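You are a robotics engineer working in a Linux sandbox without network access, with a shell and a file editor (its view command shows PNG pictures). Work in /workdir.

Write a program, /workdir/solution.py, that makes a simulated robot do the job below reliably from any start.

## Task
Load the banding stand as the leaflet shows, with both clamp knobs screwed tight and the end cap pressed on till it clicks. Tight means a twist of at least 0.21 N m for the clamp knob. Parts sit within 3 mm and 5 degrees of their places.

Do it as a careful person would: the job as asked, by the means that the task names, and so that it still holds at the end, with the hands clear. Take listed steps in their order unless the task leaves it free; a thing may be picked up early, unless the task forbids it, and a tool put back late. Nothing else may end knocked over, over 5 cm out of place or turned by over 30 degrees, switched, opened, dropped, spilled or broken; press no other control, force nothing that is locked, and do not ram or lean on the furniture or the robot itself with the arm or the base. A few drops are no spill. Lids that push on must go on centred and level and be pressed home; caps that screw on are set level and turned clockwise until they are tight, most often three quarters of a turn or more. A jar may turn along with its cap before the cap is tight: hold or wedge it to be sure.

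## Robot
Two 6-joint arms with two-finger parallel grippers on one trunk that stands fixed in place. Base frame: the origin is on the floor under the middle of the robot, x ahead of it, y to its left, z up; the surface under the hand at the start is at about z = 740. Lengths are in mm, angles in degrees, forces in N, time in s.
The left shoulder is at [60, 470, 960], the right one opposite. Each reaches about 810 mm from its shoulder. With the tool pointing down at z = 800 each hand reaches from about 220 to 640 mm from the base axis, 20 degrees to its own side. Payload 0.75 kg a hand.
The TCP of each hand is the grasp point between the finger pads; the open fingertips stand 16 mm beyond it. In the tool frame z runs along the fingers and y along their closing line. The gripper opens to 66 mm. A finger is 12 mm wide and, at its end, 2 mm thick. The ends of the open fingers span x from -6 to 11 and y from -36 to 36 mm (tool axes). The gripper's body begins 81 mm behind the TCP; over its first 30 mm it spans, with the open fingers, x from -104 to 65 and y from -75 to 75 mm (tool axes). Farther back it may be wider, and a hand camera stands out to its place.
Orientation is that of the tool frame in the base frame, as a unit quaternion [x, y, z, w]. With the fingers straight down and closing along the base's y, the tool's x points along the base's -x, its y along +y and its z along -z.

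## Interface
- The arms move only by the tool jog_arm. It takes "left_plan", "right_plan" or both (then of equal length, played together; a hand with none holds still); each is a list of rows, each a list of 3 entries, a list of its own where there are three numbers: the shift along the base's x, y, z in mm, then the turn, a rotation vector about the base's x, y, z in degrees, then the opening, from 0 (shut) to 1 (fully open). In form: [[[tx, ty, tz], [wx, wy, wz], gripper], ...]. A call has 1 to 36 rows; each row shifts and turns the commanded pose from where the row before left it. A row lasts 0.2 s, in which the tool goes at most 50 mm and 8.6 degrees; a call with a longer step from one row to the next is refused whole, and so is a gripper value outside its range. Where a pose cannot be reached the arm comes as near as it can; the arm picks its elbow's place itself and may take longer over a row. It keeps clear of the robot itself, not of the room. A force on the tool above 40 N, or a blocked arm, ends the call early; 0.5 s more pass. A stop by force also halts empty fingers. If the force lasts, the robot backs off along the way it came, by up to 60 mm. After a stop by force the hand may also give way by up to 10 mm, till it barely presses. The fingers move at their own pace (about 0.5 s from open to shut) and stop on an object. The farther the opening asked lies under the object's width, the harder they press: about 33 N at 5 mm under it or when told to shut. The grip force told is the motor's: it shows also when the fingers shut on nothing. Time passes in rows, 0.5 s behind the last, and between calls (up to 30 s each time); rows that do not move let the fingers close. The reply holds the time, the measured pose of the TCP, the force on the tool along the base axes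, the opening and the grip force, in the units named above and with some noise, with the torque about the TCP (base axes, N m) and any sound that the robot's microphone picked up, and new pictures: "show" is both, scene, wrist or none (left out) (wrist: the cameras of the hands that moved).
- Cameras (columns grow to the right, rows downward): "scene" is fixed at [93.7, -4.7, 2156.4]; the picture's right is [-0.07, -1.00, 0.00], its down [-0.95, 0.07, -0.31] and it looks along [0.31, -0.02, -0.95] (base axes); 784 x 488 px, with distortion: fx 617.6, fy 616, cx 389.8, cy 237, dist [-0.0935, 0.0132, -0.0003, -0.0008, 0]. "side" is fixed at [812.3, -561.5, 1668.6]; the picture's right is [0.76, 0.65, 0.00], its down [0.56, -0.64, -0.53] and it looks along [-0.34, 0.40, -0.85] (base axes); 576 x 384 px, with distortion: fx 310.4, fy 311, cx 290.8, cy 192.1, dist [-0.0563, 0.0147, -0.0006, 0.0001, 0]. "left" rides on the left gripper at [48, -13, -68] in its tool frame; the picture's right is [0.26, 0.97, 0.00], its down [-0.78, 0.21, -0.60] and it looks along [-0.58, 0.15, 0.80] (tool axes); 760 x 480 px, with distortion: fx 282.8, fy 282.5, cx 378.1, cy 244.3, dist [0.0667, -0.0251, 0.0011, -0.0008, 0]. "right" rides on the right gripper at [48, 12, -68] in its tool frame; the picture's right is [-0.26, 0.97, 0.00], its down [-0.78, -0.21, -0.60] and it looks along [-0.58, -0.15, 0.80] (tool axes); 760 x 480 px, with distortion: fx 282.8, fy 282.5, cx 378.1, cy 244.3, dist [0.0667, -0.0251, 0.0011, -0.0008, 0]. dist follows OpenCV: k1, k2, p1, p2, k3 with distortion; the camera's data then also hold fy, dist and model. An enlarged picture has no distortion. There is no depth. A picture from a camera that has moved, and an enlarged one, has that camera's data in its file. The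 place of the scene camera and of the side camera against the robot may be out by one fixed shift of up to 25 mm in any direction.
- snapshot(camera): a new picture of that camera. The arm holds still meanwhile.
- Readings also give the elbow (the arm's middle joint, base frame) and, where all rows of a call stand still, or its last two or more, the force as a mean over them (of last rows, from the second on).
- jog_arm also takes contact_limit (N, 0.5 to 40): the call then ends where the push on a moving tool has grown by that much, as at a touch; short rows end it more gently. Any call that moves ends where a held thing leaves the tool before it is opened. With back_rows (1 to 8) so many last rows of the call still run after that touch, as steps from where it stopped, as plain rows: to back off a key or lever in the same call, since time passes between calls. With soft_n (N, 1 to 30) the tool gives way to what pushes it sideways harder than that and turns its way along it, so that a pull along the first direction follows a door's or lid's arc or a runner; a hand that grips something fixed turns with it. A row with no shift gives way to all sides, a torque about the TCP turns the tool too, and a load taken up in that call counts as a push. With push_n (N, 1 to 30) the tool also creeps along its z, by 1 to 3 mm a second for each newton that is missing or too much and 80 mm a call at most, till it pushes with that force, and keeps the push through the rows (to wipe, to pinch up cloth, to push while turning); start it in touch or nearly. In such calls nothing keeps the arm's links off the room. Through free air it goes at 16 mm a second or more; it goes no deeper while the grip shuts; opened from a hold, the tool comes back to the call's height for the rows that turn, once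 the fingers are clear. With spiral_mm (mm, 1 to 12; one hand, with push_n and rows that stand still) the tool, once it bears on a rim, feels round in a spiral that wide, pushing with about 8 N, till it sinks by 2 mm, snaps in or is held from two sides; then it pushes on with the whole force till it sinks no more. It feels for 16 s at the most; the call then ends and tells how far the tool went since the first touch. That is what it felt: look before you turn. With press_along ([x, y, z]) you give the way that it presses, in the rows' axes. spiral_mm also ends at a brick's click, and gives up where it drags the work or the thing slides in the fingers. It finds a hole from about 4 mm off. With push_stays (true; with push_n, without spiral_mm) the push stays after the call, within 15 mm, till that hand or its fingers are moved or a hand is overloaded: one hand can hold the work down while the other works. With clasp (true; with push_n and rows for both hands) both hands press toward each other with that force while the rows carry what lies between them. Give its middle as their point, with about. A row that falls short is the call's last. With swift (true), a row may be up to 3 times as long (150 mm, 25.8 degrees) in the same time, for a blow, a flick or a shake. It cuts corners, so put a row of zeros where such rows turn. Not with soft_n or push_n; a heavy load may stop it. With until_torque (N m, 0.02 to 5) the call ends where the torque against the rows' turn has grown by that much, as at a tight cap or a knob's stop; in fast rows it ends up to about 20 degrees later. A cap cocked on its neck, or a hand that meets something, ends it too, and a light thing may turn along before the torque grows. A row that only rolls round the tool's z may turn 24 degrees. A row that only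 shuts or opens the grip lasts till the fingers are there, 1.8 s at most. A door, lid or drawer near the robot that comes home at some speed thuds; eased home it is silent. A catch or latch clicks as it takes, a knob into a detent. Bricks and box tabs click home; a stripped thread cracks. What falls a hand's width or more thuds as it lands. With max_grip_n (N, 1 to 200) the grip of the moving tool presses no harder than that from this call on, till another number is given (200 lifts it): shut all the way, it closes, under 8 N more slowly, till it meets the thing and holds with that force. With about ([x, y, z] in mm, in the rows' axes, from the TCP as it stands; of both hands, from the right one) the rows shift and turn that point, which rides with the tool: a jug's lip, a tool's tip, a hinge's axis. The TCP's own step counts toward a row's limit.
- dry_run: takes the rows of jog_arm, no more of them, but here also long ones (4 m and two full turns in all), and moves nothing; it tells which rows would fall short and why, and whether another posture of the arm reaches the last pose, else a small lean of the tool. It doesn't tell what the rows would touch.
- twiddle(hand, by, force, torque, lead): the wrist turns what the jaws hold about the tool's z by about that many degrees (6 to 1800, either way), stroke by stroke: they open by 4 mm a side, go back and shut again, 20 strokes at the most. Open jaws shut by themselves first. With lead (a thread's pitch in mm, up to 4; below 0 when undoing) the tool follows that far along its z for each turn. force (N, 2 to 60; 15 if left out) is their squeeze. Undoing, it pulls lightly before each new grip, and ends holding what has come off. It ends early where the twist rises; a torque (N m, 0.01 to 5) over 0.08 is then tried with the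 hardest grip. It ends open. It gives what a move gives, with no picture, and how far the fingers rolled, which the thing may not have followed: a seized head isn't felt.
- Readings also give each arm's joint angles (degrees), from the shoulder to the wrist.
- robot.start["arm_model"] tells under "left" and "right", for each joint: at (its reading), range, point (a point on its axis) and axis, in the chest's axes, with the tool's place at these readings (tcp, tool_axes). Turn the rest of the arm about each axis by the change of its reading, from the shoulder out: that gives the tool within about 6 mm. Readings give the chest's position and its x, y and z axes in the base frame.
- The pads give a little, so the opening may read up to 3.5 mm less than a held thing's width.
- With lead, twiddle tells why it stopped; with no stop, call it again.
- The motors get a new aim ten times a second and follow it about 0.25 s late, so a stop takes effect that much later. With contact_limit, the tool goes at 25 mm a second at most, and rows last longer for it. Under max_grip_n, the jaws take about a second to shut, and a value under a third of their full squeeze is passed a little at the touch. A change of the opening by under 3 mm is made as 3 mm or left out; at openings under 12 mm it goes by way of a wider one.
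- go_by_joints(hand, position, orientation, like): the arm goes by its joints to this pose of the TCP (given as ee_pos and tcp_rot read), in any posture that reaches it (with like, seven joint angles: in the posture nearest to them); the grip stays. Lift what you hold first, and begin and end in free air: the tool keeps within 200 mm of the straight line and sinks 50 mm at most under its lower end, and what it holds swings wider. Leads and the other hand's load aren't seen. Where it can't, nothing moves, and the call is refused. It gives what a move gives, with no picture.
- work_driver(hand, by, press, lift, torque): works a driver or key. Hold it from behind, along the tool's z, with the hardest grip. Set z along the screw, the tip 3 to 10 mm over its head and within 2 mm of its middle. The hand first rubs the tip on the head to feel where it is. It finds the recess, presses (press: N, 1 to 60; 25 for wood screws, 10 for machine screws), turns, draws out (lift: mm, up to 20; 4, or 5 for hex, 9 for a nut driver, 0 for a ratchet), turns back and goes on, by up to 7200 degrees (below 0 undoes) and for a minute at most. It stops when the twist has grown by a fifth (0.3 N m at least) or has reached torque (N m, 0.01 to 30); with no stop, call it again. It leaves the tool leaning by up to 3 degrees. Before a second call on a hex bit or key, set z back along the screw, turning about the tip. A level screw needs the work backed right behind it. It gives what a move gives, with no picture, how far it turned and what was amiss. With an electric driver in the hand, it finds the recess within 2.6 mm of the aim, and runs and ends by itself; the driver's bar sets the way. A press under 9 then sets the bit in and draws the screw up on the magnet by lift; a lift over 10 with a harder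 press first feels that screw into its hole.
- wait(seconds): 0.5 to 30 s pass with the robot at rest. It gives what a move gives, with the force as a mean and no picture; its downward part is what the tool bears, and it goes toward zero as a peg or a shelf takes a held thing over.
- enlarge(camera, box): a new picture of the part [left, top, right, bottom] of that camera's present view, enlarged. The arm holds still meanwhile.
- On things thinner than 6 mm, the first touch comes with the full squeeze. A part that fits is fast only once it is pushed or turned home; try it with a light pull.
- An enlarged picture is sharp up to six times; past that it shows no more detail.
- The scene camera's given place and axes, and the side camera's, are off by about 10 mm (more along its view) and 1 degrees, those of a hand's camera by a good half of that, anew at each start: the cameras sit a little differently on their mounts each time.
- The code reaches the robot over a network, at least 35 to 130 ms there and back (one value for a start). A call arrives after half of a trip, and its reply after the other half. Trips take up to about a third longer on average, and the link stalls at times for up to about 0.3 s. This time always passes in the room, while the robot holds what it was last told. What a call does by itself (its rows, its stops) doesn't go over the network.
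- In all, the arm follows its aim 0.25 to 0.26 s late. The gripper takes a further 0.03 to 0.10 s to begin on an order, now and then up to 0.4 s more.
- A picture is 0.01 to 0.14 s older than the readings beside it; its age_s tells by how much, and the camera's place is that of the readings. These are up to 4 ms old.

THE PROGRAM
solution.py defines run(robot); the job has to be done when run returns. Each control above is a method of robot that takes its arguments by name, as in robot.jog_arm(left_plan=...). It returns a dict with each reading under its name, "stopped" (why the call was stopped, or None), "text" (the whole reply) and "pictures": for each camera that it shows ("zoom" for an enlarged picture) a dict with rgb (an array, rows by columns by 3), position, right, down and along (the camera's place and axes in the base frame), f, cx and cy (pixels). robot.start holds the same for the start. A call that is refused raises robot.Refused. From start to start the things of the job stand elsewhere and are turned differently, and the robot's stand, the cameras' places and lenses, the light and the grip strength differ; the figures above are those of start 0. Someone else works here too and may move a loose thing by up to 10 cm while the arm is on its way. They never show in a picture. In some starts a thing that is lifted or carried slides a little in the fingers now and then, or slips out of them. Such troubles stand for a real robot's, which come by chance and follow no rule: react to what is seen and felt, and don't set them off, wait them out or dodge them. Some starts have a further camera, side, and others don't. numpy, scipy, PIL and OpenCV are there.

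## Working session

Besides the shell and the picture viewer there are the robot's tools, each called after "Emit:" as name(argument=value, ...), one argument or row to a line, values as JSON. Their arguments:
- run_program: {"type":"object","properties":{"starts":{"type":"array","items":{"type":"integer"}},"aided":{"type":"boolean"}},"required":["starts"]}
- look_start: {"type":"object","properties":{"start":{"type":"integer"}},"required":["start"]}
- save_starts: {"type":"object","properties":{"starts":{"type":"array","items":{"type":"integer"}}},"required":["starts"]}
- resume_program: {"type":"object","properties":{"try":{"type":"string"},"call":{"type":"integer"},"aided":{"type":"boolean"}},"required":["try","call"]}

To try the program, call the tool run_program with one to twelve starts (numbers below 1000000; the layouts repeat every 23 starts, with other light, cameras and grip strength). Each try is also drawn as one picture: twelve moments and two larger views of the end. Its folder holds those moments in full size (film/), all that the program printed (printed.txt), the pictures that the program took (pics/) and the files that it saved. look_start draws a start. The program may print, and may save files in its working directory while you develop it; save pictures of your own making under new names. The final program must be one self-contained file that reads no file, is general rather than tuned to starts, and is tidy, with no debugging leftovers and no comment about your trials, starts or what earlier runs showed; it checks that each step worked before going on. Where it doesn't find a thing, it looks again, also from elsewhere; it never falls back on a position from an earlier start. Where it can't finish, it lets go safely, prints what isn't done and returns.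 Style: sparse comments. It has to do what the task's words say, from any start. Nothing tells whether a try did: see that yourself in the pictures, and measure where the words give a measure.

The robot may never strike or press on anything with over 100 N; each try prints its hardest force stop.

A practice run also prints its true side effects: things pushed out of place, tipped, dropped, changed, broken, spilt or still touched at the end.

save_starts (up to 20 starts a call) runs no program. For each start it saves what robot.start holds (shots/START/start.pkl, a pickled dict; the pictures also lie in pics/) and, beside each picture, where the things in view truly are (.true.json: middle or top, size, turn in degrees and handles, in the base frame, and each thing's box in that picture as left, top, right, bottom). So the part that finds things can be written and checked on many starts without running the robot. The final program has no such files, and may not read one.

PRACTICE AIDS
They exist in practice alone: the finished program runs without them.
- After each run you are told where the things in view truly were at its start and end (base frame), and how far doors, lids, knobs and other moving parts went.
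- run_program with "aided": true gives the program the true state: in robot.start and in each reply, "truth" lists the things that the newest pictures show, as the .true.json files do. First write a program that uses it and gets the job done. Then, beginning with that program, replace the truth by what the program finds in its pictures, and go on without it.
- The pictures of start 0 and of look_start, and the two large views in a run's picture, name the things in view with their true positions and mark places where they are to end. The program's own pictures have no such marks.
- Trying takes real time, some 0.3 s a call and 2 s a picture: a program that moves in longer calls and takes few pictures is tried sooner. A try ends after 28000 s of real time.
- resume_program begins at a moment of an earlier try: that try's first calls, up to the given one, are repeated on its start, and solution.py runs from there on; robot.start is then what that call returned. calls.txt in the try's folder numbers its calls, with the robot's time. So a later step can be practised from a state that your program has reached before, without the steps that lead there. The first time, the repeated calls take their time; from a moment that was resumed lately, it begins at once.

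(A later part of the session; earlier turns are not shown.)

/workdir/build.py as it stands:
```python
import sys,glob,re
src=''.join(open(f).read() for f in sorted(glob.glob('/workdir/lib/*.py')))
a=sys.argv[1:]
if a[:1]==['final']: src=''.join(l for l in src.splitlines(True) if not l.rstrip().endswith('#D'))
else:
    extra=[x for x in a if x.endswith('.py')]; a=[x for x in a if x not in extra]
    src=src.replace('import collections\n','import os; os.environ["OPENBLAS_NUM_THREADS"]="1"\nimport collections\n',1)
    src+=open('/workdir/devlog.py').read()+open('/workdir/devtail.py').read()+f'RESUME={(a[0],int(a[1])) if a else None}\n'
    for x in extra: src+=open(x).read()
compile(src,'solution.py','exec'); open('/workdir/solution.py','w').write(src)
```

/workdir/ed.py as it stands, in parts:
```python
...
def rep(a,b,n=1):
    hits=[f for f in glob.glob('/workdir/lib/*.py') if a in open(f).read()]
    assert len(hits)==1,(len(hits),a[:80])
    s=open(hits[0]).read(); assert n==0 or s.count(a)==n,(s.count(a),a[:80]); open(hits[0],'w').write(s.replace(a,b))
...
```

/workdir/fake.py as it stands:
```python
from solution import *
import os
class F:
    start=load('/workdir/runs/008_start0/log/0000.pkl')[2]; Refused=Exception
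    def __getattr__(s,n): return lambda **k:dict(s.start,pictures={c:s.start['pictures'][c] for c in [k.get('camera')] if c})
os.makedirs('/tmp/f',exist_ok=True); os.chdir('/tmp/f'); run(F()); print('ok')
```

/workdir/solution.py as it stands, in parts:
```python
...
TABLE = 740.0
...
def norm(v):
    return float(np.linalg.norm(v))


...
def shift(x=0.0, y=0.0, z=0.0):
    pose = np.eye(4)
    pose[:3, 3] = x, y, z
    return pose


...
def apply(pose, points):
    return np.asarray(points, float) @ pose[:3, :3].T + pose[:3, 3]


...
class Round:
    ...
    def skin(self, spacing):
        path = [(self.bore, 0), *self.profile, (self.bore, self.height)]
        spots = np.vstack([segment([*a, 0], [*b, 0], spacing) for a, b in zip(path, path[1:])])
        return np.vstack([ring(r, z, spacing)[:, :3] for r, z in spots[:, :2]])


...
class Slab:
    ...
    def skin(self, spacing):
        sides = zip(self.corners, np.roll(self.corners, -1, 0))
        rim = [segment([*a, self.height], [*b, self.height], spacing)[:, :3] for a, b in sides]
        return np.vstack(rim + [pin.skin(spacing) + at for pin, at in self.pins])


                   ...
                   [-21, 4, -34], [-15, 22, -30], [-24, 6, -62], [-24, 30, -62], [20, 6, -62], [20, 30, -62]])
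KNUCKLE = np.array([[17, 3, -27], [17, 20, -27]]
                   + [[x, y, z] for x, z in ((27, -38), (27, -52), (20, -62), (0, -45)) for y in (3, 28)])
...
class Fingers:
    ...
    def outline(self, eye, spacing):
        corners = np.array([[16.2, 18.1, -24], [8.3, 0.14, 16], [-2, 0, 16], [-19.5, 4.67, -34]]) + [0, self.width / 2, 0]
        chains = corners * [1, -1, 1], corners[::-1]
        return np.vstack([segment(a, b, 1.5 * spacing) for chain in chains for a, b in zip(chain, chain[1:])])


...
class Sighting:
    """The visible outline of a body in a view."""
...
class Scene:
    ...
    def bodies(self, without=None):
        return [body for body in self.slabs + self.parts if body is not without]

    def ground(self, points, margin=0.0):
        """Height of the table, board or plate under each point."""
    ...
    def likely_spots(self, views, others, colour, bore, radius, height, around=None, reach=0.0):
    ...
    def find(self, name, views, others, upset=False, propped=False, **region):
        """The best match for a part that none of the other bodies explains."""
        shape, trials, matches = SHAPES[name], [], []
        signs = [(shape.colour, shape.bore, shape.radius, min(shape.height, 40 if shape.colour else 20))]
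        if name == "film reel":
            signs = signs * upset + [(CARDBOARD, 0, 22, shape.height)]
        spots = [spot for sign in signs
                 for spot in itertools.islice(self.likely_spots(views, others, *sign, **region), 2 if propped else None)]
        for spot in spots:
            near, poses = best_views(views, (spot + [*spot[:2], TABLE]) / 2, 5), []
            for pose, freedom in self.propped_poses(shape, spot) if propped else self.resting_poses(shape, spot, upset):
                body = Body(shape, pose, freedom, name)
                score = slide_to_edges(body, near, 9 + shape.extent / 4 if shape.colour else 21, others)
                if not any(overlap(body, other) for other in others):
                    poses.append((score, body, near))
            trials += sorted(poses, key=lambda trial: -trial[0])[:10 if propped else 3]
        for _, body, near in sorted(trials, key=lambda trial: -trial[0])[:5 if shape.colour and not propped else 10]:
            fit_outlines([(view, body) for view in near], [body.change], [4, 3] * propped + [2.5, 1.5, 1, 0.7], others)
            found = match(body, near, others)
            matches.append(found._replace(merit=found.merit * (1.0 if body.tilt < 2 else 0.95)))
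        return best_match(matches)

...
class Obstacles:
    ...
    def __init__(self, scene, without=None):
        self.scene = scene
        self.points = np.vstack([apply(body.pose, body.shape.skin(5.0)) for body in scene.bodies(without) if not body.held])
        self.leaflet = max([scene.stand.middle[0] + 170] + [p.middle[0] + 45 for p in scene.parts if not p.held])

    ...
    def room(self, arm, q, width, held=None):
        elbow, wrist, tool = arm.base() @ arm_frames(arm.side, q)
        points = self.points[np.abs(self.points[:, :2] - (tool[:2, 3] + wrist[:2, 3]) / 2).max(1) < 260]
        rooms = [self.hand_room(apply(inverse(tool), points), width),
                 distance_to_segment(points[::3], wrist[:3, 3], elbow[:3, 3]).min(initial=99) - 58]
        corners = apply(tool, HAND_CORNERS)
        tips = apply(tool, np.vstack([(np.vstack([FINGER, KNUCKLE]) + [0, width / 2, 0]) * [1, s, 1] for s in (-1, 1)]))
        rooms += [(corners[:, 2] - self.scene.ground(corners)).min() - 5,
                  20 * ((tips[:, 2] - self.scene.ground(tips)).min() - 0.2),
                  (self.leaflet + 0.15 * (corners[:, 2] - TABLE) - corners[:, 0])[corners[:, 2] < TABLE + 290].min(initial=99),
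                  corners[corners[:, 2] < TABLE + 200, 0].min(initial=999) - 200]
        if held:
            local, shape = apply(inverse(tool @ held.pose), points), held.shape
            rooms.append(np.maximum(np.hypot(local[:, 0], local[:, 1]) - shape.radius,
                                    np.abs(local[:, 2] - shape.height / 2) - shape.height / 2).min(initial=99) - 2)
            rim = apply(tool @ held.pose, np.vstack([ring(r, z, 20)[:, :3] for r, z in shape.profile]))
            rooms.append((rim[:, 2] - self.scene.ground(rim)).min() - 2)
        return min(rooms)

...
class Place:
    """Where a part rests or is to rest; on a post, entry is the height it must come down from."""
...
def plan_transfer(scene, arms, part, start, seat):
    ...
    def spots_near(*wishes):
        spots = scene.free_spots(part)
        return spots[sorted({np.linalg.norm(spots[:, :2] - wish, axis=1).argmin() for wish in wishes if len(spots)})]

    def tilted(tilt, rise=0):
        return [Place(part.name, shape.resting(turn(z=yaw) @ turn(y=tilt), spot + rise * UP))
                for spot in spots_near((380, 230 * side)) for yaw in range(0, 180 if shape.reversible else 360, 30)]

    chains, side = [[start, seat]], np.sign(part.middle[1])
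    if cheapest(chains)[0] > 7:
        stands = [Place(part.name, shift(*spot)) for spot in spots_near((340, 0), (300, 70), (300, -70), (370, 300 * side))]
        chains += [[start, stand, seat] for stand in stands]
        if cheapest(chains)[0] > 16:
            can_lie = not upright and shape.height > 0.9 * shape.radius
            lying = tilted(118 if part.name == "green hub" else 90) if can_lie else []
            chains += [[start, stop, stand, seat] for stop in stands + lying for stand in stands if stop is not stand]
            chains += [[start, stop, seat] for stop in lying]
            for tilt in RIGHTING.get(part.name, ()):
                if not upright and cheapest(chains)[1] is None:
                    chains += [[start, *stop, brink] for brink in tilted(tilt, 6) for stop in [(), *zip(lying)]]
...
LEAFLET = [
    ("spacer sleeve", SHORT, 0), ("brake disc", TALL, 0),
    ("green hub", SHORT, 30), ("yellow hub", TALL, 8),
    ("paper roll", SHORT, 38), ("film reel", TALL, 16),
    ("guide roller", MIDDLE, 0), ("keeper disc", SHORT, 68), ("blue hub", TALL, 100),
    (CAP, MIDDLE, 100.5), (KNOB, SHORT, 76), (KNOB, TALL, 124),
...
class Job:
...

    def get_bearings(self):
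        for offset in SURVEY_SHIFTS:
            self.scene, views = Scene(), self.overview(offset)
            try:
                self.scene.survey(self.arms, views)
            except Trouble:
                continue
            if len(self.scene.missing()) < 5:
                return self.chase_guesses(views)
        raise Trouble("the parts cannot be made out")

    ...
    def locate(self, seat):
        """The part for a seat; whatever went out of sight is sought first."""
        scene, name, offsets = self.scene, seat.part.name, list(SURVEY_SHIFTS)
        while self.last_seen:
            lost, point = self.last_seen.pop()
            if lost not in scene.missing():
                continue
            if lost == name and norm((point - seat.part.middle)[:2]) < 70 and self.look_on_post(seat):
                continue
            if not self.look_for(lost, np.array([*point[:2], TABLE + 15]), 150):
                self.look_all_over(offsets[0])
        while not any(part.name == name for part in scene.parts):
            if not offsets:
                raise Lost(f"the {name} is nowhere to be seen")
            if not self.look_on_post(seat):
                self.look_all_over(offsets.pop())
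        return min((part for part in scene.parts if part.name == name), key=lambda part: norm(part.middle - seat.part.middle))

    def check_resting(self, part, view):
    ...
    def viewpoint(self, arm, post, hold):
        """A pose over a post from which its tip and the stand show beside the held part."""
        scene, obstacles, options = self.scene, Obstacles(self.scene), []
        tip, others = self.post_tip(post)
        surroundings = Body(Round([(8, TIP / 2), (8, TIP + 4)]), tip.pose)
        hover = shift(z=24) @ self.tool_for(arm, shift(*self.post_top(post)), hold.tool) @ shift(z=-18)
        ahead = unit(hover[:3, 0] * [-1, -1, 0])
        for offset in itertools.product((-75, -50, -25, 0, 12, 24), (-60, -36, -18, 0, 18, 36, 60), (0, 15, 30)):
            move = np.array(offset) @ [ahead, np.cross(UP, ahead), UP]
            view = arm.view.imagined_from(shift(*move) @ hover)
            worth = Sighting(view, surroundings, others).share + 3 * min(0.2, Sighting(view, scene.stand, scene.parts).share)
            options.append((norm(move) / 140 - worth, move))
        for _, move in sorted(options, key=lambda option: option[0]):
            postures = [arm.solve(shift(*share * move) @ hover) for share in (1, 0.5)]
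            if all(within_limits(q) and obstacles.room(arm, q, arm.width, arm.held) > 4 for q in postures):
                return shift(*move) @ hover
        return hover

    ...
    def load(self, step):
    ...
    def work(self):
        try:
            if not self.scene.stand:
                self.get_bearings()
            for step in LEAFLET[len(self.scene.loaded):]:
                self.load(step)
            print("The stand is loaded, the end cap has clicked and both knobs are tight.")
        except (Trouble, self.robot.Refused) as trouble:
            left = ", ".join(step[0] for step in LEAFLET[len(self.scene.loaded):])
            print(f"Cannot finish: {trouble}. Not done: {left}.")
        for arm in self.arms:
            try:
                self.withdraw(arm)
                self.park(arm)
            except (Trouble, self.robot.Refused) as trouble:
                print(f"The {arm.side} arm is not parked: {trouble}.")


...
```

```bash
cd /workdir && cat x/one.py && cat devtail.py && ls runs | tail -30 && grep -n "CHECKPOINT" runs/023_start31/out.txt | head -40
```

```text
def experiment(job, robot):
    job.load(LEAFLET[len(job.scene.loaded)])

# ======== practice only
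import os, sys, pickle, time, traceback
np.set_printoptions(precision=1, suppress=True, linewidth=220)
cv2.setNumThreads(1)
_R = None; _LOG = None
def log(*a):
    print(getattr(_R, 'n', ''), *a, file=_LOG, flush=True)
class _P(pickle.Pickler):
    def persistent_id(s, o):
        if o is _R and o is not None: return ('robot',)
        if isinstance(o, type) and globals().get(o.__name__) is o and o.__module__ == Job.__module__: return ('cls', o.__name__)
        if isinstance(o, Round):
            for k, v in SHAPES.items():
                if v is o: return ('shape', k)
class _U(pickle.Unpickler):
    def persistent_load(s, p): return _R if p[0] == 'robot' else globals()[p[1]] if p[0] == 'cls' else SHAPES[p[1]]
def checkpoint(job, tag, extra=None):
    for a in job.arms: a.view = None
    log('==== CHECKPOINT', tag, 't', _R.last.get('t'), 'cpu', round(time.process_time()))
    if _LOG: _P(open(f'ck{_R.n}.pkl', 'wb')).dump((job, {k: v for k, v in (extra or {}).items() if k != 'self'}))
def restore(d, n):
    out = _U(open(f'/workdir/runs/{d}/ck{n}.pkl', 'rb')).load()
    for a in out[0].arms: a.__dict__.setdefault("span", 0.)
    return out
def run(robot):
    global _R, _LOG
    _LOG = open('out.txt', 'w'); _R = Rec(robot, RESUME[1] if RESUME else 0)
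    try:
        job, extra = restore(*RESUME) if RESUME else (Job(_R), {})
        if 'experiment' in globals(): experiment(job, _R, **extra)
        else: job.work()
        log('END t', _R.last.get('t'), 'cpu', round(time.process_time()))
    except Exception:
        log(traceback.format_exc()); print(traceback.format_exc()[-300:])
def tr(robot, *names, cam='right'):
    r = robot.snapshot(camera=cam)
    return [(t['name'][:7], t['centre'], t.get('tilt'), t.get('yaw')) for t in r.get('truth', []) if any(n in t['name'] for n in names)]
def said(r): return [l[:200] for l in r['text'].splitlines() if not l.startswith(('t:','left_','right_','chest','left joints','right joints'))]
def truth(*names): return [(t['centre'], t['yaw']) for t in _R.last.get('truth', []) if any(n in t['name'] for n in names)]
019_start2
019_start3
019_start5
019_start6
019_start7
019_start8
020_start3
021_start1
021_start10
021_start11
021_start4
021_start6
021_start8
021_start9
022_start23
022_start25
022_start26
022_start28
022_start29
022_start30
022_start32
022_start33
023_start24
023_start27
023_start31
023_start34
023_start46
023_start48
024_start27
025_start28
6:79 ==== CHECKPOINT spacer sleeve t None cpu 35
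30:104 ==== CHECKPOINT spacer sleeve t None cpu 39
54:126 ==== CHECKPOINT spacer sleeve t None cpu 41
56:126 ==== CHECKPOINT brake disc t None cpu 41
81:151 ==== CHECKPOINT brake disc t None cpu 43
83:151 ==== CHECKPOINT green hub t None cpu 43
92:162 ==== CHECKPOINT green hub t 304.9 cpu 45
103:189 ==== CHECKPOINT green hub t 349.6 cpu 49
125:211 ==== CHECKPOINT green hub t None cpu 51
127:211 ==== CHECKPOINT yellow hub t None cpu 51
152:235 ==== CHECKPOINT yellow hub t None cpu 54
154:235 ==== CHECKPOINT paper roll t None cpu 54
165:248 ==== CHECKPOINT paper roll t 440.2 cpu 55
182:319 ==== CHECKPOINT paper roll t 562.8 cpu 65
201:396 ==== CHECKPOINT paper roll t None cpu 74
206:401 ==== CHECKPOINT paper roll t 697.1 cpu 75
213:418 ==== CHECKPOINT paper roll t 722.8 cpu 77
232:495 ==== CHECKPOINT paper roll t None cpu 84
237:500 ==== CHECKPOINT paper roll t 856.4 cpu 85
244:517 ==== CHECKPOINT paper roll t 882.9 cpu 87
```

View /workdir/start0/pics/000_scene.png

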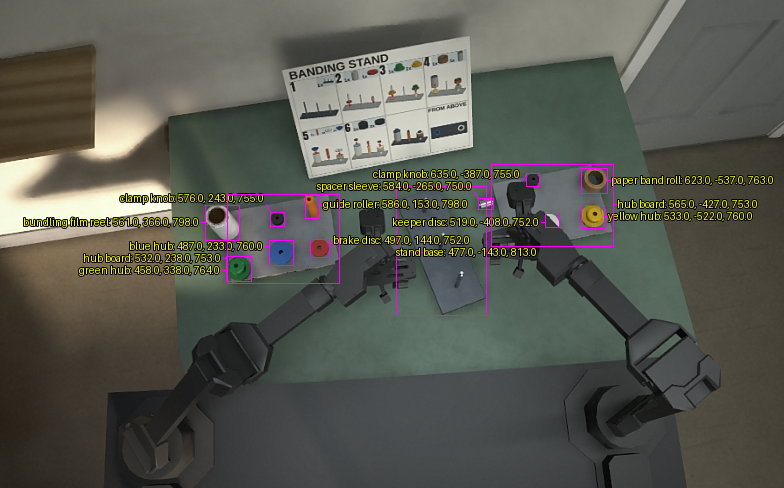

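```bash
cd /workdir && python build.py 023_start31 248 x/one.py && tail -3 solution.py
```

```text
RESUME=('023_start31', 248)
def experiment(job, robot):
    job.load(LEAFLET[len(job.scene.loaded)])
```

Emit:
resume_program(
  try="023_start31",
  call=248,
  aided=true,
)

```text
start 31: the program ran to its end; ended at 493 s after 32 calls; force stops 0; side effects: none; picture: runs/026_start31/film.png
truly, at the start (base frame, mm): stand base middle [482.0, -96.0, 813.0], turned 9.0 degrees; brake disc middle [485.0, 180.0, 752.0], turned -91.0 degrees; yellow hub middle [477.0, -491.0, 760.0], turned -177.0 degrees; bundling film reel middle [577.0, 359.0, 798.0], turned -91.0 degrees; blue hub middle [486.0, 270.0, 760.0], turned -91.0 degrees; guide roller middle [575.0, 179.0, 798.0], turned -91.0 degrees; spacer sleeve middle [634.0, -409.0, 750.0], turned 89.0 degrees; green hub middle [462.0, 409.0, 762.0], turned -146.0 degrees; paper band roll middle [562.0, -514.0, 763.0], turned -22.0 degrees; keeper disc middle [429.0, -356.0, 752.0], turned -36.0 degrees; clamp knob middle [640.0, 399.0, 747.0], turned 101.0 degrees; clamp knob middle [548.0, -357.0, 755.0], turned -22.0 degrees; end cap middle [639.0, -367.0, 747.0], turned -56.0 degrees; hub board middle [519.0, -385.0, 753.0], turned -91.0 degrees
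truly, at the end (base frame, mm): stand base middle [482.0, -96.0, 813.0], turned 9.0 degrees; brake disc middle [383.0, -111.0, 758.0], turned 139.0 degrees; yellow hub middle [383.0, -111.0, 774.0], turned 114.0 degrees; bundling film reel middle [577.0, 359.0, 798.0], turned -91.0 degrees; blue hub middle [486.0, 270.0, 760.0], turned -91.0 degrees; guide roller middle [575.0, 179.0, 798.0], turned -91.0 degrees; spacer sleeve middle [580.0, -81.0, 769.0], turned 13.0 degrees; green hub middle [581.0, -80.0, 800.0], turned 13.0 degrees; paper band roll middle [582.0, -80.0, 807.0], turned -24.0 degrees; keeper disc middle [429.0, -356.0, 752.0], turned -36.0 degrees; clamp knob middle [640.0, 399.0, 747.0], turned 101.0 degrees; clamp knob middle [548.0, -357.0, 755.0], turned -22.0 degrees; end cap middle [642.0, -366.0, 747.0], turned -54.0 degrees; leaflet middle [803.0, -83.0, 873.0], turned -85.0 degrees; hub board middle [520.0, -385.0, 753.0], turned -91.0 degrees; hub board middle [531.0, 269.0, 753.0], turned -91.0 degrees
```

```bash
cd /workdir && cut -c1-170 runs/026_start31/out.txt | head -50; grep -n "CHECKPOINT" runs/023_start46/out.txt | head -6; python build.py 023_start46 118 x/one.py
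```

```text
248 ==== CHECKPOINT paper roll t 440.2 cpu 1
254 LOOK_FOR paper roll 230 3 0.85 (array([ 611.8, -374.8,  766.9]), 10)
260 LOOK_FOR paper roll 130 3 0.81 (array([ 611.7, -374.7,  767.3]), 9)
260 plan paper roll right 3.9 direct tilt 9 (1.1, 32, [3, 41, 90, 43, 28, -81]) (0.8, 25, [36, 52, 56, 2, 47, -5])
262 confirm paper roll 0.79 [-0.2  0.7 -0.2] 0.4 [100, 99]
264 confirm paper roll 0.77 [-0.3 -0.1  0.3] 0.1 [100, 96]
265 close_in [-0.5  1.5 -0. ] [-3.   0.2  1.5]
266 width 54.5 56
268 confirm paper roll 0.76 [-0.4 -0.3  0.2] 0.5 [100, 96]
268 viewpoint [ 9.2  7.7 15. ] 1.46
270 confirm paper roll 0.71 [ 0.4  0.2 -0.3] 0.5 [100, 100]
270 confirm  0.68 [0.7 0.6 0.1] 0.0 [100, 96]
271 confirm tip 0.72 [-0.1 -0.3  0. ] 0.0 [100, 96]
272 home 0 [ 0.7 -0.8 -0.6]
273 lower 0.0 [-0.   0.7 -0.2] [0.3 1.  0.9] 54.5
273 entry [ 0.7 -0.1 -4.2]
273 entry [ 0.7 -0.1 -4.2]
273 entered [ 0.7 -0.1 -4.2] [0.3 1.  0.9]
274 lower 0.0 [ 0.8 -1.4 -1.7] [1.3 0.4 0.6] 54.5
275 lower 0.0 [-0.6 -0.5 -0.7] [-1.9 -0.8  0.5] 54.5
276 lower 0.0 [0.4 0.7 2.2] [-1.  -1.5  1.4] 54.5
280 confirm  0.73 [-0.3 -0.7 -0.1] 0.0 [100, 96]
280 confirm paper roll 0.86 [-0.  -0.8 -2.4] 0.1 [99, 91, 95, 100]
280 ==== CHECKPOINT paper roll t None cpu 12
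280 seated [ 0.7  0.4 -0.5] 0.3
280 END t None cpu 12
2:57 ==== CHECKPOINT spacer sleeve t None cpu 22
25:80 ==== CHECKPOINT spacer sleeve t None cpu 27
27:80 ==== CHECKPOINT brake disc t None cpu 27
52:105 ==== CHECKPOINT brake disc t None cpu 29
54:105 ==== CHECKPOINT green hub t None cpu 29
64:118 ==== CHECKPOINT green hub t 215.2 cpu 32
```

Emit:
resume_program(
  try="023_start46",
  call=118,
  aided=true,
)

```text
start 46: the program ran to its end; ended at 376 s after 90 calls; force stops 0; side effects: none; picture: runs/027_start46/film.png
truly, at the start (base frame, mm): stand base middle [477.0, -143.0, 813.0], turned 17.0 degrees; brake disc middle [497.0, 144.0, 752.0], turned -84.0 degrees; yellow hub middle [533.0, -522.0, 760.0], turned -82.0 degrees; bundling film reel middle [561.0, 366.0, 798.0], turned -160.0 degrees; blue hub middle [487.0, 233.0, 760.0], turned -84.0 degrees; guide roller middle [586.0, 153.0, 798.0], turned -84.0 degrees; spacer sleeve middle [584.0, -265.0, 750.0], turned -166.0 degrees; green hub middle [458.0, 338.0, 764.0], turned 151.0 degrees; paper band roll middle [623.0, -537.0, 763.0], turned -103.0 degrees; keeper disc middle [519.0, -408.0, 752.0], turned 29.0 degrees; clamp knob middle [576.0, 243.0, 755.0], turned 96.0 degrees; clamp knob middle [635.0, -387.0, 755.0], turned 9.0 degrees; end cap middle [446.0, -357.0, 747.0], turned -162.0 degrees; hub board middle [565.0, -427.0, 753.0], turned -82.0 degrees; hub board middle [532.0, 238.0, 753.0], turned -84.0 degrees
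truly, at the end (base frame, mm): stand base middle [477.0, -143.0, 813.0], turned 17.0 degrees; brake disc middle [382.0, -174.0, 758.0], turned 166.0 degrees; yellow hub middle [533.0, -522.0, 760.0], turned -82.0 degrees; bundling film reel middle [561.0, 366.0, 798.0], turned -160.0 degrees; blue hub middle [488.0, 233.0, 760.0], turned -83.0 degrees; guide roller middle [586.0, 153.0, 798.0], turned -84.0 degrees; spacer sleeve middle [573.0, -114.0, 769.0], turned 22.0 degrees; green hub middle [573.0, -113.0, 800.0], turned -131.0 degrees; paper band roll middle [623.0, -537.0, 763.0], turned -103.0 degrees; keeper disc middle [519.0, -408.0, 752.0], turned 29.0 degrees; clamp knob middle [576.0, 243.0, 755.0], turned 96.0 degrees; clamp knob middle [635.0, -387.0, 755.0], turned 9.0 degrees; end cap middle [446.0, -357.0, 747.0], turned -162.0 degrees; leaflet middle [806.0, -29.0, 873.0], turned -82.0 degrees; hub board middle [565.0, -427.0, 753.0], turned -82.0 degrees; hub board middle [532.0, 238.0, 753.0], turned -84.0 degrees
Trying again: the green hub slipped out of the fingers.
Trying again: the green hub is not where it was.
```

```bash
cd /workdir && cut -c1-170 runs/027_start46/out.txt | grep -v -E "lower|entry|home" | head -60
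```

```text
118 ==== CHECKPOINT green hub t 215.2 cpu 1
124 LOOK_FOR green hub 230 3 0.8 (array([431.9, 240. , 771.6]), 44)
130 LOOK_FOR green hub 130 3 0.84 (array([431.8, 240. , 772.4]), 44)
130 plan green hub left 6.5 [326.   4. 756.] tilt 44 (1.8, 19, [-38, 26, 115, 29, 27, 130]) (0.2, 25, [-57, 40, 93, -21, 26, 41])
132 confirm green hub 0.89 [-0.8  0.5 -0.2] 0.1 [100, 96]
134 confirm green hub 0.91 [-0.   0.1 -0.2] 0.1 [100, 96]
135 close_in [-1.4 -0.8  0.1] [-1.8  2.3  1.9]
136 width 35.0 36.6
138 confirm green hub 0.87 [ 0.8 -0.1 -0.1] 0.2 [100, 96]
140 confirm green hub 0.91 [ 0.   0.  -0.1] 0.1 [100, 96]
145 ==== CHECKPOINT green hub t 270.1 cpu 13
145 plan green hub right 2.4 direct tilt 0 (0.2, 25, [57, 40, 91, 21, 27, -40]) (0.2, 25, [33, 51, 60, 10, 45, -22])
148 confirm green hub 0.86 [ 0.  -1.5  0.3] 0.1 [100, 96]
150 confirm green hub 0.88 [-0.2 -0.1  0.5] 0.0 [100, 96]
151 close_in [0.8 0.4 0. ] [ 0.5 -1.2  1.7]
152 width 34.6 36.6
153 STOP stopped in row 5 (right hand): the held thing left the tool; the commanded pose is now the measured 
153 TROUBLE the green hub slipped out of the fingers
156 ==== CHECKPOINT green hub t 290.4 cpu 14
162 LOOK_FOR green hub 230 3 0.86 (array([335.1,  -2.1, 756.1]), 0)
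168 LOOK_FOR green hub 130 3 0.82 (array([334.9,  -2.2, 756.3]), 0)
168 plan green hub right 2.4 direct tilt 0 (0.2, 25, [56, 41, 91, 21, 27, -41]) (0.2, 25, [33, 51, 60, 10, 45, -22])
170 confirm green hub 0.85 [0.1 0.6 0.1] 0.1 [100, 96]
172 confirm green hub 0.05 [ 5.9 -6.3 -0. ] 0.0 [36, 100]
172 TROUBLE the green hub is not where it was
173 ==== CHECKPOINT green hub t 316.0 cpu 16
179 LOOK_FOR green hub 230 3 0.85 (array([430.8,   5.4, 756.1]), 0)
186 LOOK_FOR green hub 130 3 0.87 (array([430.4,   6.1, 756.2]), 0)
186 plan green hub right 2.3 direct tilt 0 (0.1, 25, [52, 49, 73, -2, 33, 4]) (0.2, 25, [33, 51, 60, 10, 45, -22])
189 confirm green hub 0.87 [ 0.2 -0.7  0.2] 0.0 [100, 96]
191 confirm green hub 0.88 [-0.3 -0.1  0.4] 0.0 [100, 96]
192 close_in [-0.2 -0.4 -1.4] [-1.5 -1.7  1.5]
193 width 35.3 36.6
195 confirm green hub 0.85 [-1.4  0.1  0.1] 0.6 [100, 96]
195 viewpoint [ 7.7  9.2 15. ] 1.39
197 confirm green hub 0.87 [-0.  -0.   0.1] 0.2 [100, 96]
197 confirm  0.52 [-0.5 -2.1 -0. ] 0.0 [80, 100]
198 confirm tip 0.68 [0.9 0.8 0.1] 0.0 [76, 100]
201 entered [-0.5 -0.1 -3.2] [0.  0.2 1. ]
208 confirm  0.63 [0.7 0.5 0.1] 0.0 [100, 97]
208 confirm green hub 0.83 [-0.1 -0.2 -0.3] 0.2 [100, 96, 96, 95]
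208 ==== CHECKPOINT green hub t None cpu 19
208 seated [ 0.1  0.9 -0.6] 0.2
208 END t None cpu 19
```

```bash
cd /workdir && cat ed.py && cp -r lib old/lib_027 && cat > x/e90.py <<'EOF'
from ed import *
rep('''        try:
            if not self.scene.stand:
                self.get_bearings()
            for step in LEAFLET[len(self.scene.loaded):]:
                self.load(step)
            print("The stand is loaded, the end cap has clicked and both knobs are tight.")
        except (Trouble, self.robot.Refused) as trouble:
''','''        try:
            self.get_bearings()
            for step in LEAFLET:
                if step in LEAFLET[:len(self.scene.loaded)]: continue  #D
                self.load(step)
            print("The stand is loaded, the end cap has clicked and both knobs are tight.")
        except Exception as trouble:
''')
rep('''    def get_bearings(self):
''','''    def get_bearings(self):
        if self.scene.stand: return  #D
''')
EOF
PYTHONPATH=. python x/e90.py && python build.py final && awk '{ if (length($0)>120) print FILENAME": "FNR": "length($0) }' solution.py; grep -n -E "log\(|checkpoint|open\(|truth|pickle|#D" solution.py
```

```text
import glob
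def rep(a,b,n=1):
    hits=[f for f in glob.glob('/workdir/lib/*.py') if a in open(f).read()]
    assert len(hits)==1,(len(hits),a[:80])
    s=open(hits[0]).read(); assert n==0 or s.count(a)==n,(s.count(a),a[:80]); open(hits[0],'w').write(s.replace(a,b))
def between(a,z,b):
    hits=[f for f in glob.glob('/workdir/lib/*.py') if a in open(f).read()]
    assert len(hits)==1,(len(hits),a[:80])
    s=open(hits[0]).read(); assert s.count(a)==1,a; i=s.index(a); j=s.index(z,i+1) if z else len(s); open(hits[0],'w').write(s[:i]+b+s[j:])
solution.py: 336: 122
solution.py: 1037: 121
solution.py: 1208: 124
solution.py: 1230: 127
solution.py: 1393: 124
solution.py: 1562: 126
solution.py: 1753: 125
659:        shade = cv2.GaussianBlur(np.log(view.tones.mean(2, dtype=np.float32)), (0, 0), 2.5)
```

```bash
cd /workdir && cat > x/e91.py <<'EOF'
from ed import *
rep('''        corners = np.array([[16.2, 18.1, -24], [8.3, 0.14, 16], [-2, 0, 16], [-19.5, 4.67, -34]]) + [0, self.width / 2, 0]
''','''        corners = FINGER_RIM + [0, self.width / 2, 0]
''')
rep('''KNUCKLE = np.array([[17, 3''','''FINGER_RIM = np.array([[16.2, 18.1, -24], [8.3, 0.14, 16], [-2, 0, 16], [-19.5, 4.67, -34]])
KNUCKLE = np.array([[17, 3''')
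rep('''        spots = [spot for sign in signs
                 for spot in itertools.islice(self.likely_spots(views, others, *sign, **region), 2 if propped else None)]
        for spot in spots:
''','''        spots = [self.likely_spots(views, others, *sign, **region) for sign in signs]
        for spot in itertools.chain(*(itertools.islice(some, 2 if propped else None) for some in spots)):
''')
rep('''        self.points = np.vstack([apply(body.pose, body.shape.skin(5.0)) for body in scene.bodies(without) if not body.held])
''','''        resting = [body for body in scene.bodies(without) if not body.held]
        self.points = np.vstack([apply(body.pose, body.shape.skin(5.0)) for body in resting])
''')
rep('''        rooms += [(corners[:, 2] - self.scene.ground(corners)).min() - 5,
                  20 * ((tips[:, 2] - self.scene.ground(tips)).min() - 0.2),
                  (self.leaflet + 0.15 * (corners[:, 2] - TABLE) - corners[:, 0])[corners[:, 2] < TABLE + 290].min(initial=99),
                  corners[corners[:, 2] < TABLE + 200, 0].min(initial=999) - 200]
''','''        ahead, up = corners[:, 0], corners[:, 2] - TABLE
        rooms += [(corners[:, 2] - self.scene.ground(corners)).min() - 5,
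                  20 * ((tips[:, 2] - self.scene.ground(tips)).min() - 0.2),
                  (self.leaflet + 0.15 * up - ahead)[up < 290].min(initial=99),
                  ahead[up < 200].min(initial=999) - 200]
''')
rep('''        return min((part for part in scene.parts if part.name == name), key=lambda part: norm(part.middle - seat.part.middle))
''','''        alike = [part for part in scene.parts if part.name == name]
        return min(alike, key=lambda part: norm(part.middle - seat.part.middle))
''')
rep('''            worth = Sighting(view, surroundings, others).share + 3 * min(0.2, Sighting(view, scene.stand, scene.parts).share)
''','''            worth = Sighting(view, surroundings, others).share
            worth += 3 * min(0.2, Sighting(view, scene.stand, scene.parts).share)
''')
EOF
PYTHONPATH=. python x/e91.py && python build.py final && awk '{ if (length($0)>120) print FILENAME": "FNR": "length($0) }' solution.py; python lint.py 2>&1 | grep -v -E "unused local|Replay|persistent|said|unused tr|unused sys|experiment" | head; tail -32 solution.py; grep -n "#" solution.py
```

```text
solution.py: 1395: 124
                    self.look_all_over(SURVEY_SHIFTS[mishaps % 3])
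                if self.advance(step):
                    return
            except (Trouble, self.robot.Refused) as trouble:
                mishaps += 1
                if isinstance(trouble, Lost) or mishaps > 8:
                    raise
                print(f"Trying again: {trouble}.")
                unsure = isinstance(trouble, Astray) or mishaps % 3 == 0
                for arm in self.arms:
                    self.withdraw(arm)
        raise Trouble(f"the {step[0]} does not stay in its place")

    def work(self):
        try:
            self.get_bearings()
            for step in LEAFLET:
                self.load(step)
            print("The stand is loaded, the end cap has clicked and both knobs are tight.")
        except Exception as trouble:
            left = ", ".join(step[0] for step in LEAFLET[len(self.scene.loaded):])
            print(f"Cannot finish: {trouble}. Not done: {left}.")
        for arm in self.arms:
            try:
                self.withdraw(arm)
                self.park(arm)
            except (Trouble, self.robot.Refused) as trouble:
                print(f"The {arm.side} arm is not parked: {trouble}.")


def run(robot):
    Job(robot).work()
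31:# ---------------------------------------------------------------- poses
102:# ---------------------------------------------------------------- arm geometry
146:# ---------------------------------------------------------------- shapes
281:# hue, hue tolerance, saturation range, brightness range relative to the table
342:# ---------------------------------------------------------------- pictures and outline fitting
634:# ---------------------------------------------------------------- calibration
723:# ---------------------------------------------------------------- arm control
727:STIFFNESS = np.array([3.0, 5.2, 6.3, 0.8, 1.9, 0.15])  # N m per degree
892:# ---------------------------------------------------------------- finding things
1156:# ---------------------------------------------------------------- planning
1158:# width between the pads, height of the lowest fingertip corner over the part's underside, length in touch
1168:# tilts from which an overturned hub drops onto its underside
1411:# ---------------------------------------------------------------- the job
1414:# the leaflet's steps: part, post, height of its underside over the plate
1423:FIRM, TIGHT = 0.28, 0.38  # N m, with a margin for the friction in the readings
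1425:# poses of the left hand (point, azimuth, lean); the right hand takes their mirror images
1452:    # ------------------------------------------------------------ getting about
1470:    # ------------------------------------------------------------ looking
1600:    # ------------------------------------------------------------ handling
1724:    # ------------------------------------------------------------ work at the posts
1844:    # ------------------------------------------------------------ the cap and the knobs
1928:    # ------------------------------------------------------------ the steps
```

```bash
cd /workdir && cat > x/e92.py <<'EOF'
from ed import *
rep('''        stands = [Place(part.name, shift(*spot)) for spot in spots_near((340, 0), (300, 70), (300, -70), (370, 300 * side))]
''','''        spots = spots_near((340, 0), (300, 70), (300, -70), (370, 300 * side))
        stands = [Place(part.name, shift(*spot)) for spot in spots]
''')
EOF
PYTHONPATH=. python x/e92.py && python build.py final && awk '{ if (length($0)>120) print FILENAME": "FNR": "length($0) }' solution.py; sed -n 1383,1398p solution.py; md5sum solution.py
```

```text
        return min(rated, key=lambda item: item[0], default=(math.inf, None))

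    def spots_near(*wishes):
        spots = scene.free_spots(part)
        return spots[sorted({np.linalg.norm(spots[:, :2] - wish, axis=1).argmin() for wish in wishes if len(spots)})]

    def tilted(tilt, rise=0):
        return [Place(part.name, shape.resting(turn(z=yaw) @ turn(y=tilt), spot + rise * UP))
                for spot in spots_near((380, 230 * side)) for yaw in range(0, 180 if shape.reversible else 360, 30)]

    chains, side = [[start, seat]], np.sign(part.middle[1])
    if cheapest(chains)[0] > 7:
        spots = spots_near((340, 0), (300, 70), (300, -70), (370, 300 * side))
        stands = [Place(part.name, shift(*spot)) for spot in spots]
        chains += [[start, stand, seat] for stand in stands]
        if cheapest(chains)[0] > 16:
be4246b00c8ed4252da37d384c9fbe6c  solution.py
```

Emit:
run_program(
  starts=[12,13,14],
)

```text
start 12: the program ran to its end; ended at 1299 s after 797 calls; force stops 0; side effects: none; picture: runs/028_start12/film.png
truly, at the start (base frame, mm): stand base middle [576.0, -102.0, 813.0], turned -91.0 degrees; brake disc middle [526.0, 129.0, 752.0], turned -91.0 degrees; yellow hub middle [604.0, -474.0, 760.0], turned -177.0 degrees; bundling film reel middle [638.0, 370.0, 794.0], turned 164.0 degrees; blue hub middle [528.0, 219.0, 760.0], turned -91.0 degrees; guide roller middle [616.0, 128.0, 798.0], turned -91.0 degrees; spacer sleeve middle [575.0, -411.0, 763.0], turned -69.0 degrees; green hub middle [480.0, 369.0, 761.0], turned -101.0 degrees; paper band roll middle [656.0, -568.0, 760.0], turned 117.0 degrees; keeper disc middle [469.0, -398.0, 752.0], turned 165.0 degrees; clamp knob middle [504.0, 294.0, 755.0], turned -151.0 degrees; clamp knob middle [645.0, -393.0, 755.0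], turned -110.0 degrees; end cap middle [571.0, -281.0, 747.0], turned 113.0 degrees; hub board middle [559.0, -421.0, 753.0], turned -91.0 degrees; hub board middle [573.0, 218.0, 753.0], turned -91.0 degrees
truly, at the end (base frame, mm): stand base middle [575.0, -102.0, 813.0], turned -91.0 degrees; brake disc middle [577.0, -2.0, 758.0], turned 178.0 degrees; yellow hub middle [577.0, -2.0, 774.0], turned -85.0 degrees; bundling film reel middle [578.0, -1.0, 820.0], turned 65.0 degrees; blue hub middle [577.0, -2.0, 866.0], turned 152.0 degrees; guide roller middle [575.0, -102.0, 804.0], turned 177.0 degrees; spacer sleeve middle [573.0, -201.0, 769.0], turned -28.0 degrees; green hub middle [573.0, -201.0, 800.0], turned -121.0 degrees; paper band roll middle [573.0, -202.0, 807.0], turned -164.0 degrees; keeper disc middle [573.0, -202.0, 826.0], turned 45.0 degrees; clamp knob middle [577.0, -2.0, 885.0], turned 12.0 degrees; clamp knob middle [573.0, -202.0, 837.0], turned 134.0 degrees; end cap middle [575.0, -102.0, 862.0], turned 52.0 degrees; hub board middle [560.0, -421.0, 753.0], turned -91.0 degrees
Trying again: the spacer sleeve is not where it was.
The stand is loaded, the end cap has clicked and both knobs are tight.

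start 13: the program ran to its end; ended at 1244 s after 799 calls; force stops 0; side effects: none; picture: runs/028_start13/film.png
truly, at the start (base frame, mm): stand base middle [560.0, -43.0, 813.0], turned -86.0 degrees; brake disc middle [523.0, 187.0, 752.0], turned -67.0 degrees; yellow hub middle [455.0, -264.0, 757.0], turned -63.0 degrees; bundling film reel middle [566.0, 411.0, 798.0], turned -145.0 degrees; blue hub middle [489.0, 270.0, 760.0], turned -67.0 degrees; guide roller middle [606.0, 222.0, 798.0], turned -67.0 degrees; spacer sleeve middle [511.0, -337.0, 763.0], turned -53.0 degrees; green hub middle [471.0, 373.0, 764.0], turned -99.0 degrees; paper band roll middle [634.0, -507.0, 760.0], turned 99.0 degrees; keeper disc middle [526.0, -492.0, 752.0], turned -35.0 degrees; clamp knob middle [572.0, 305.0, 755.0], turned 113.0 degrees; clamp knob middle [661.0, -223.0, 749.0], turned -33.0 degrees; end cap middle [570.0, -353.0, 755.0], turned -105.0 degrees; hub board middle [530.0, 288.0, 753.0], turned -67.0 degrees; hub board middle [570.0, -363.0, 753.0], turned -86.0 degrees
truly, at the end (base frame, mm): stand base middle [559.0, -44.0, 813.0], turned -87.0 degrees; brake disc middle [553.0, 56.0, 758.0], turned -137.0 degrees; yellow hub middle [553.0, 56.0, 774.0], turned 88.0 degrees; bundling film reel middle [553.0, 56.0, 820.0], turned 154.0 degrees; blue hub middle [553.0, 56.0, 866.0], turned -116.0 degrees; guide roller middle [558.0, -43.0, 804.0], turned -162.0 degrees; spacer sleeve middle [565.0, -144.0, 769.0], turned -30.0 degrees; green hub middle [565.0, -143.0, 800.0], turned -155.0 degrees; paper band roll middle [565.0, -143.0, 807.0], turned -142.0 degrees; keeper disc middle [565.0, -143.0, 826.0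], turned -18.0 degrees; clamp knob middle [553.0, 56.0, 885.0], turned -7.0 degrees; clamp knob middle [565.0, -143.0, 837.0], turned -127.0 degrees; end cap middle [559.0, -44.0, 862.0], turned -45.0 degrees; hub board middle [530.0, 288.0, 753.0], turned -67.0 degrees; hub board middle [570.0, -363.0, 753.0], turned -86.0 degrees
The stand is loaded, the end cap has clicked and both knobs are tight.

start 14: the program ran to its end; ended at 645 s after 391 calls; force stops 0; side effects: none; picture: runs/028_start14/film.png
truly, at the start (base frame, mm): stand base middle [464.0, -149.0, 813.0], turned -10.0 degrees; brake disc middle [468.0, 298.0, 749.0], turned 90.0 degrees; yellow hub middle [397.0, -533.0, 760.0], turned 28.0 degrees; bundling film reel middle [688.0, 316.0, 794.0], turned -125.0 degrees; blue hub middle [518.0, 202.0, 760.0], turned -96.0 degrees; guide roller middle [598.0, 103.0, 798.0], turned -96.0 degrees; spacer sleeve middle [604.0, -401.0, 755.0], turned 87.0 degrees; green hub middle [549.0, 284.0, 764.0], turned -165.0 degrees; paper band roll middle [507.0, -466.0, 763.0], turned 141.0 degrees; keeper disc middle [467.0, -323.0, 752.0], turned 24.0 degrees; clamp knob middle [607.0, 192.0, 755.0], turned 84.0 degrees; clamp knob middle [439.0, -403.0, 755.0], turned -69.0 degrees; end cap middle [588.0, -511.0, 747.0], turned 23.0 degrees; hub board middle [563.0, 197.0, 753.0], turned -96.0 degrees; hub board middle [493.0, -439.0, 753.0], turned -96.0 degrees
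truly, at the end (base frame, mm): stand base middle [464.0, -149.0, 813.0], turned -10.0 degrees; brake disc middle [366.0, -131.0, 758.0], turned -160.0 degrees; yellow hub middle [365.0, -131.0, 774.0], turned -59.0 degrees; bundling film reel middle [366.0, -131.0, 820.0], turned -176.0 degrees; blue hub middle [518.0, 202.0, 760.0], turned -96.0 degrees; guide roller middle [463.0, -149.0, 804.0], turned -157.0 degrees; spacer sleeve middle [562.0, -166.0, 769.0], turned 141.0 degrees; green hub middle [562.0, -165.0, 800.0], turned 140.0 degrees; paper band roll middle [562.0, -165.0, 807.0], turned 150.0 degrees; keeper disc middle [467.0, -323.0, 752.0], turned 24.0 degrees; clamp knob middle [607.0, 192.0, 755.0], turned 84.0 degrees; clamp knob middle [439.0, -403.0, 755.0], turned -69.0 degrees; end cap middle [588.0, -511.0, 747.0], turned 23.0 degrees; hub board middle [493.0, -439.0, 753.0], turned -96.0 degrees
Trying again: the green hub is not where it was.
Trying again: no way to grasp the keeper disc.
Trying again: no way to grasp the keeper disc.
Trying again: no way to grasp the keeper disc.
Trying again: no way to grasp the keeper disc.
Trying again: no way to grasp the keeper disc.
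Trying again: no way to grasp the keeper disc.
Trying again: no way to grasp the keeper disc.
Trying again: no way to grasp the keeper disc.
Cannot finish: no way to grasp the keeper disc. Not done: keeper disc, blue hub, end cap, clamp knob, clamp knob.
```

View /workdir/runs/028_start14/film.png

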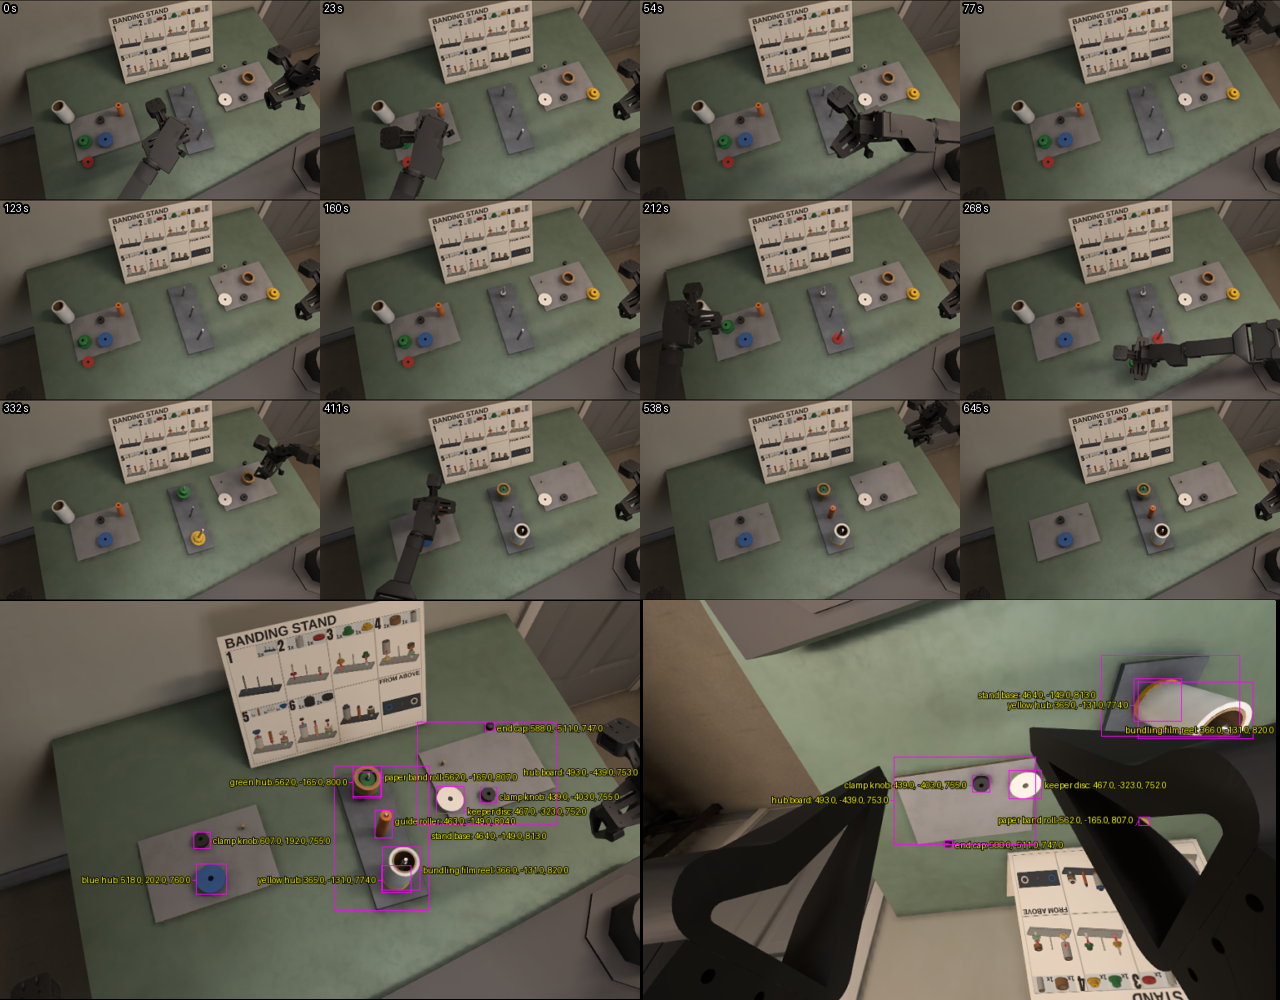

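```bash
cd /workdir && cat t21.py; wc -l t*.py cases.py fake.py; head -c 1500 cases.py; ls runs/028_start14 runs/028_start14/pics | head -30; head -c 1500 runs/028_start14/calls.txt
```

```text
from cases import *
import dev; dev.log=lambda *a:None
job=state('022_start29',60); sc=job.scene
rng=np.random.default_rng(0)
for name,tilts in (('yellow hub',(129,180)),('green hub',(118,180)),('blue hub',(50,180)),('paper roll',(90,)),('film reel',(90,)),('guide roller',(90,)),('spacer sleeve',(90,)),(CAP,(90,180)),(KNOB,(90,180)),('brake disc',(90,)),('keeper disc',(90,))):
    if sys.argv[1:] and not any(a in name for a in sys.argv[1:]): continue
    part=next(p for p in sc.parts if p.name==name); home=part.pose; step=next(s for s in LEAFLET if s[0]==name); out=[]
    for tilt in tilts:
        out.append(f'| {tilt}:')
        for xy in ((400,-20),(380,-330),(560,-15),(350,200)):
            Rm=turn(z=rng.uniform(0,360))@turn(y=tilt); low=min(z*Rm[2,2]-r*norm(Rm[2,:2]) for r,z in part.shape.profile)
            part.place(shift(*xy,TABLE-low)@Rm); t0=time.time()
            try: m=plan_transfer(sc,job.arms,part,Place(name,part.pose),job.seat_for(*step)); out.append(f'{m.goal.part.tilt:.0f}/{m.cost:.0f}')
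            except Trouble: out.append('NO')
            out[-1]+=f'({time.time()-t0:.0f}s)'
    part.place(home); print(name,*out,flush=True)
   20 t1.py
   21 t10.py
   29 t11.py
   19 t12.py
   19 t13.py
   27 t14.py
   27 t15.py
   22 t16.py
   11 t17.py
   15 t18.py
   13 t19.py
   12 t2.py
   10 t20.py
   16 t21.py
   16 t22.py
   15 t3.py
   21 t4.py
   15 t5.py
   16 t6.py
   17 t7.py
   22 t8.py
   26 t9.py
   10 tt.py
   14 cases.py
    6 fake.py
  439 total
from dev import *
import dev
def state(d,n):
    """job as of the last checkpoint before call n"""
    dev._R=Replay('runs/'+d)
    ks=[int(os.path.basename(f)[2:-4]) for f in glob.glob(f'runs/{d}/ck*.pkl')]; ck=max([k for k in ks if k<=n] or [min(ks)])
    return restore(d,ck)[0]
def view_at(job,d,n):
    nm,k,e=load(f'runs/{d}/log/{n:04d}.pkl'); arm=job.arms[k['camera']=='right']
    for m in range(n,0,-1):
        r=pickle.load(open(f'runs/{d}/log/{m:04d}.pkl','rb'))[2]
        if 'left_width' in r: arm.note(r); break
    return View(arm,list(e['pictures'].values())[0])
def looks(d,a,b): return [n for n in range(a,b+1) if pickle.load(open(f'runs/{d}/log/{n:04d}.pkl','rb'))[0]=='snapshot']
runs/028_start14:
calls.txt
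film
film.png
pics
printed.txt
solution.py

runs/028_start14/pics:
000_left.json
000_left.png
000_right.json
000_right.png
000_scene.json
000_scene.png
000_side.json
000_side.png
001_left.json
001_left.png
002_right.json
002_right.png
007_left.json
007_left.png
010_left.json
010_left.png
012_left.json
012_left.png
015_left.json
015_left.png
017_left.json
1 0.1 s snapshot
2 0.2 s snapshot
3 4.8 s jog_arm
4 6.3 s jog_arm
5 8.3 s jog_arm
6 8.4 s snapshot
7 11.4 s jog_arm
8 11.4 s snapshot
9 14.7 s jog_arm
10 14.7 s snapshot
11 17.7 s jog_arm
12 17.8 s snapshot
13 19.9 s jog_arm
14 20.0 s snapshot
15 23.2 s jog_arm
16 23.3 s snapshot
17 25.7 s jog_arm
18 25.7 s snapshot
19 29.1 s jog_arm
20 29.2 s snapshot
21 32.2 s jog_arm
22 32.2 s snapshot
23 34.4 s jog_arm
24 34.5 s snapshot
25 38.3 s jog_arm
26 38.3 s snapshot
27 42.1 s jog_arm
28 42.2 s snapshot
29 44.4 s jog_arm
30 44.4 s snapshot
31 49.0 s jog_arm
32 51.0 s jog_arm
33 51.0 s snapshot
34 54.0 s jog_arm
35 54.1 s snapshot
36 57.3 s jog_arm
37 57.4 s snapshot
38 60.4 s jog_arm
39 60.4 s snapshot
40 62.6 s jog_arm
41 62.7 s snapshot
42 65.9 s jog_arm
43 66.0 s snapshot
44 68.3 s jog_arm
45 68.4 s snapshot
46 71.8 s jog_arm
47 71.9 s snapshot
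48 74.9 s jog_arm
49 74.9 s snapshot
50 77.2 s jog_arm
51 77.2 s snapshot
52 81.0 s jog_arm
53 81.0 s snapshot
54 84.8 s jog_arm
55 84.9 s snapshot
56 87.1 s jog_arm
57 87.2 s snapshot
58 110.0 s jog_arm
59 115.8 s jog_arm
60 115.9 s snapshot
61 123.1 s jog_arm
62 127.5 s jog_arm
63 127.6 s snapshot
64 129.4 s jog_arm
65 129.5 s snapshot
66 131.6 s jog_arm
67 133.0 s jog_arm
68 134.6 s jog_arm
69 134.6 s snapshot
70 137.5 s jog_arm
71 137.5 s snapshot
72 137.7 s enlarge
73 139.5 s jog_arm
74 141.1 s jog_arm
75 142.7 s jog_arm
76 144.2 s jog_arm
77 145.4 s jog_arm
78 146.6 s jog_arm
79 147.9 s jog_arm
80 149.1 s jog_arm
81 150.3 s jog_arm
```

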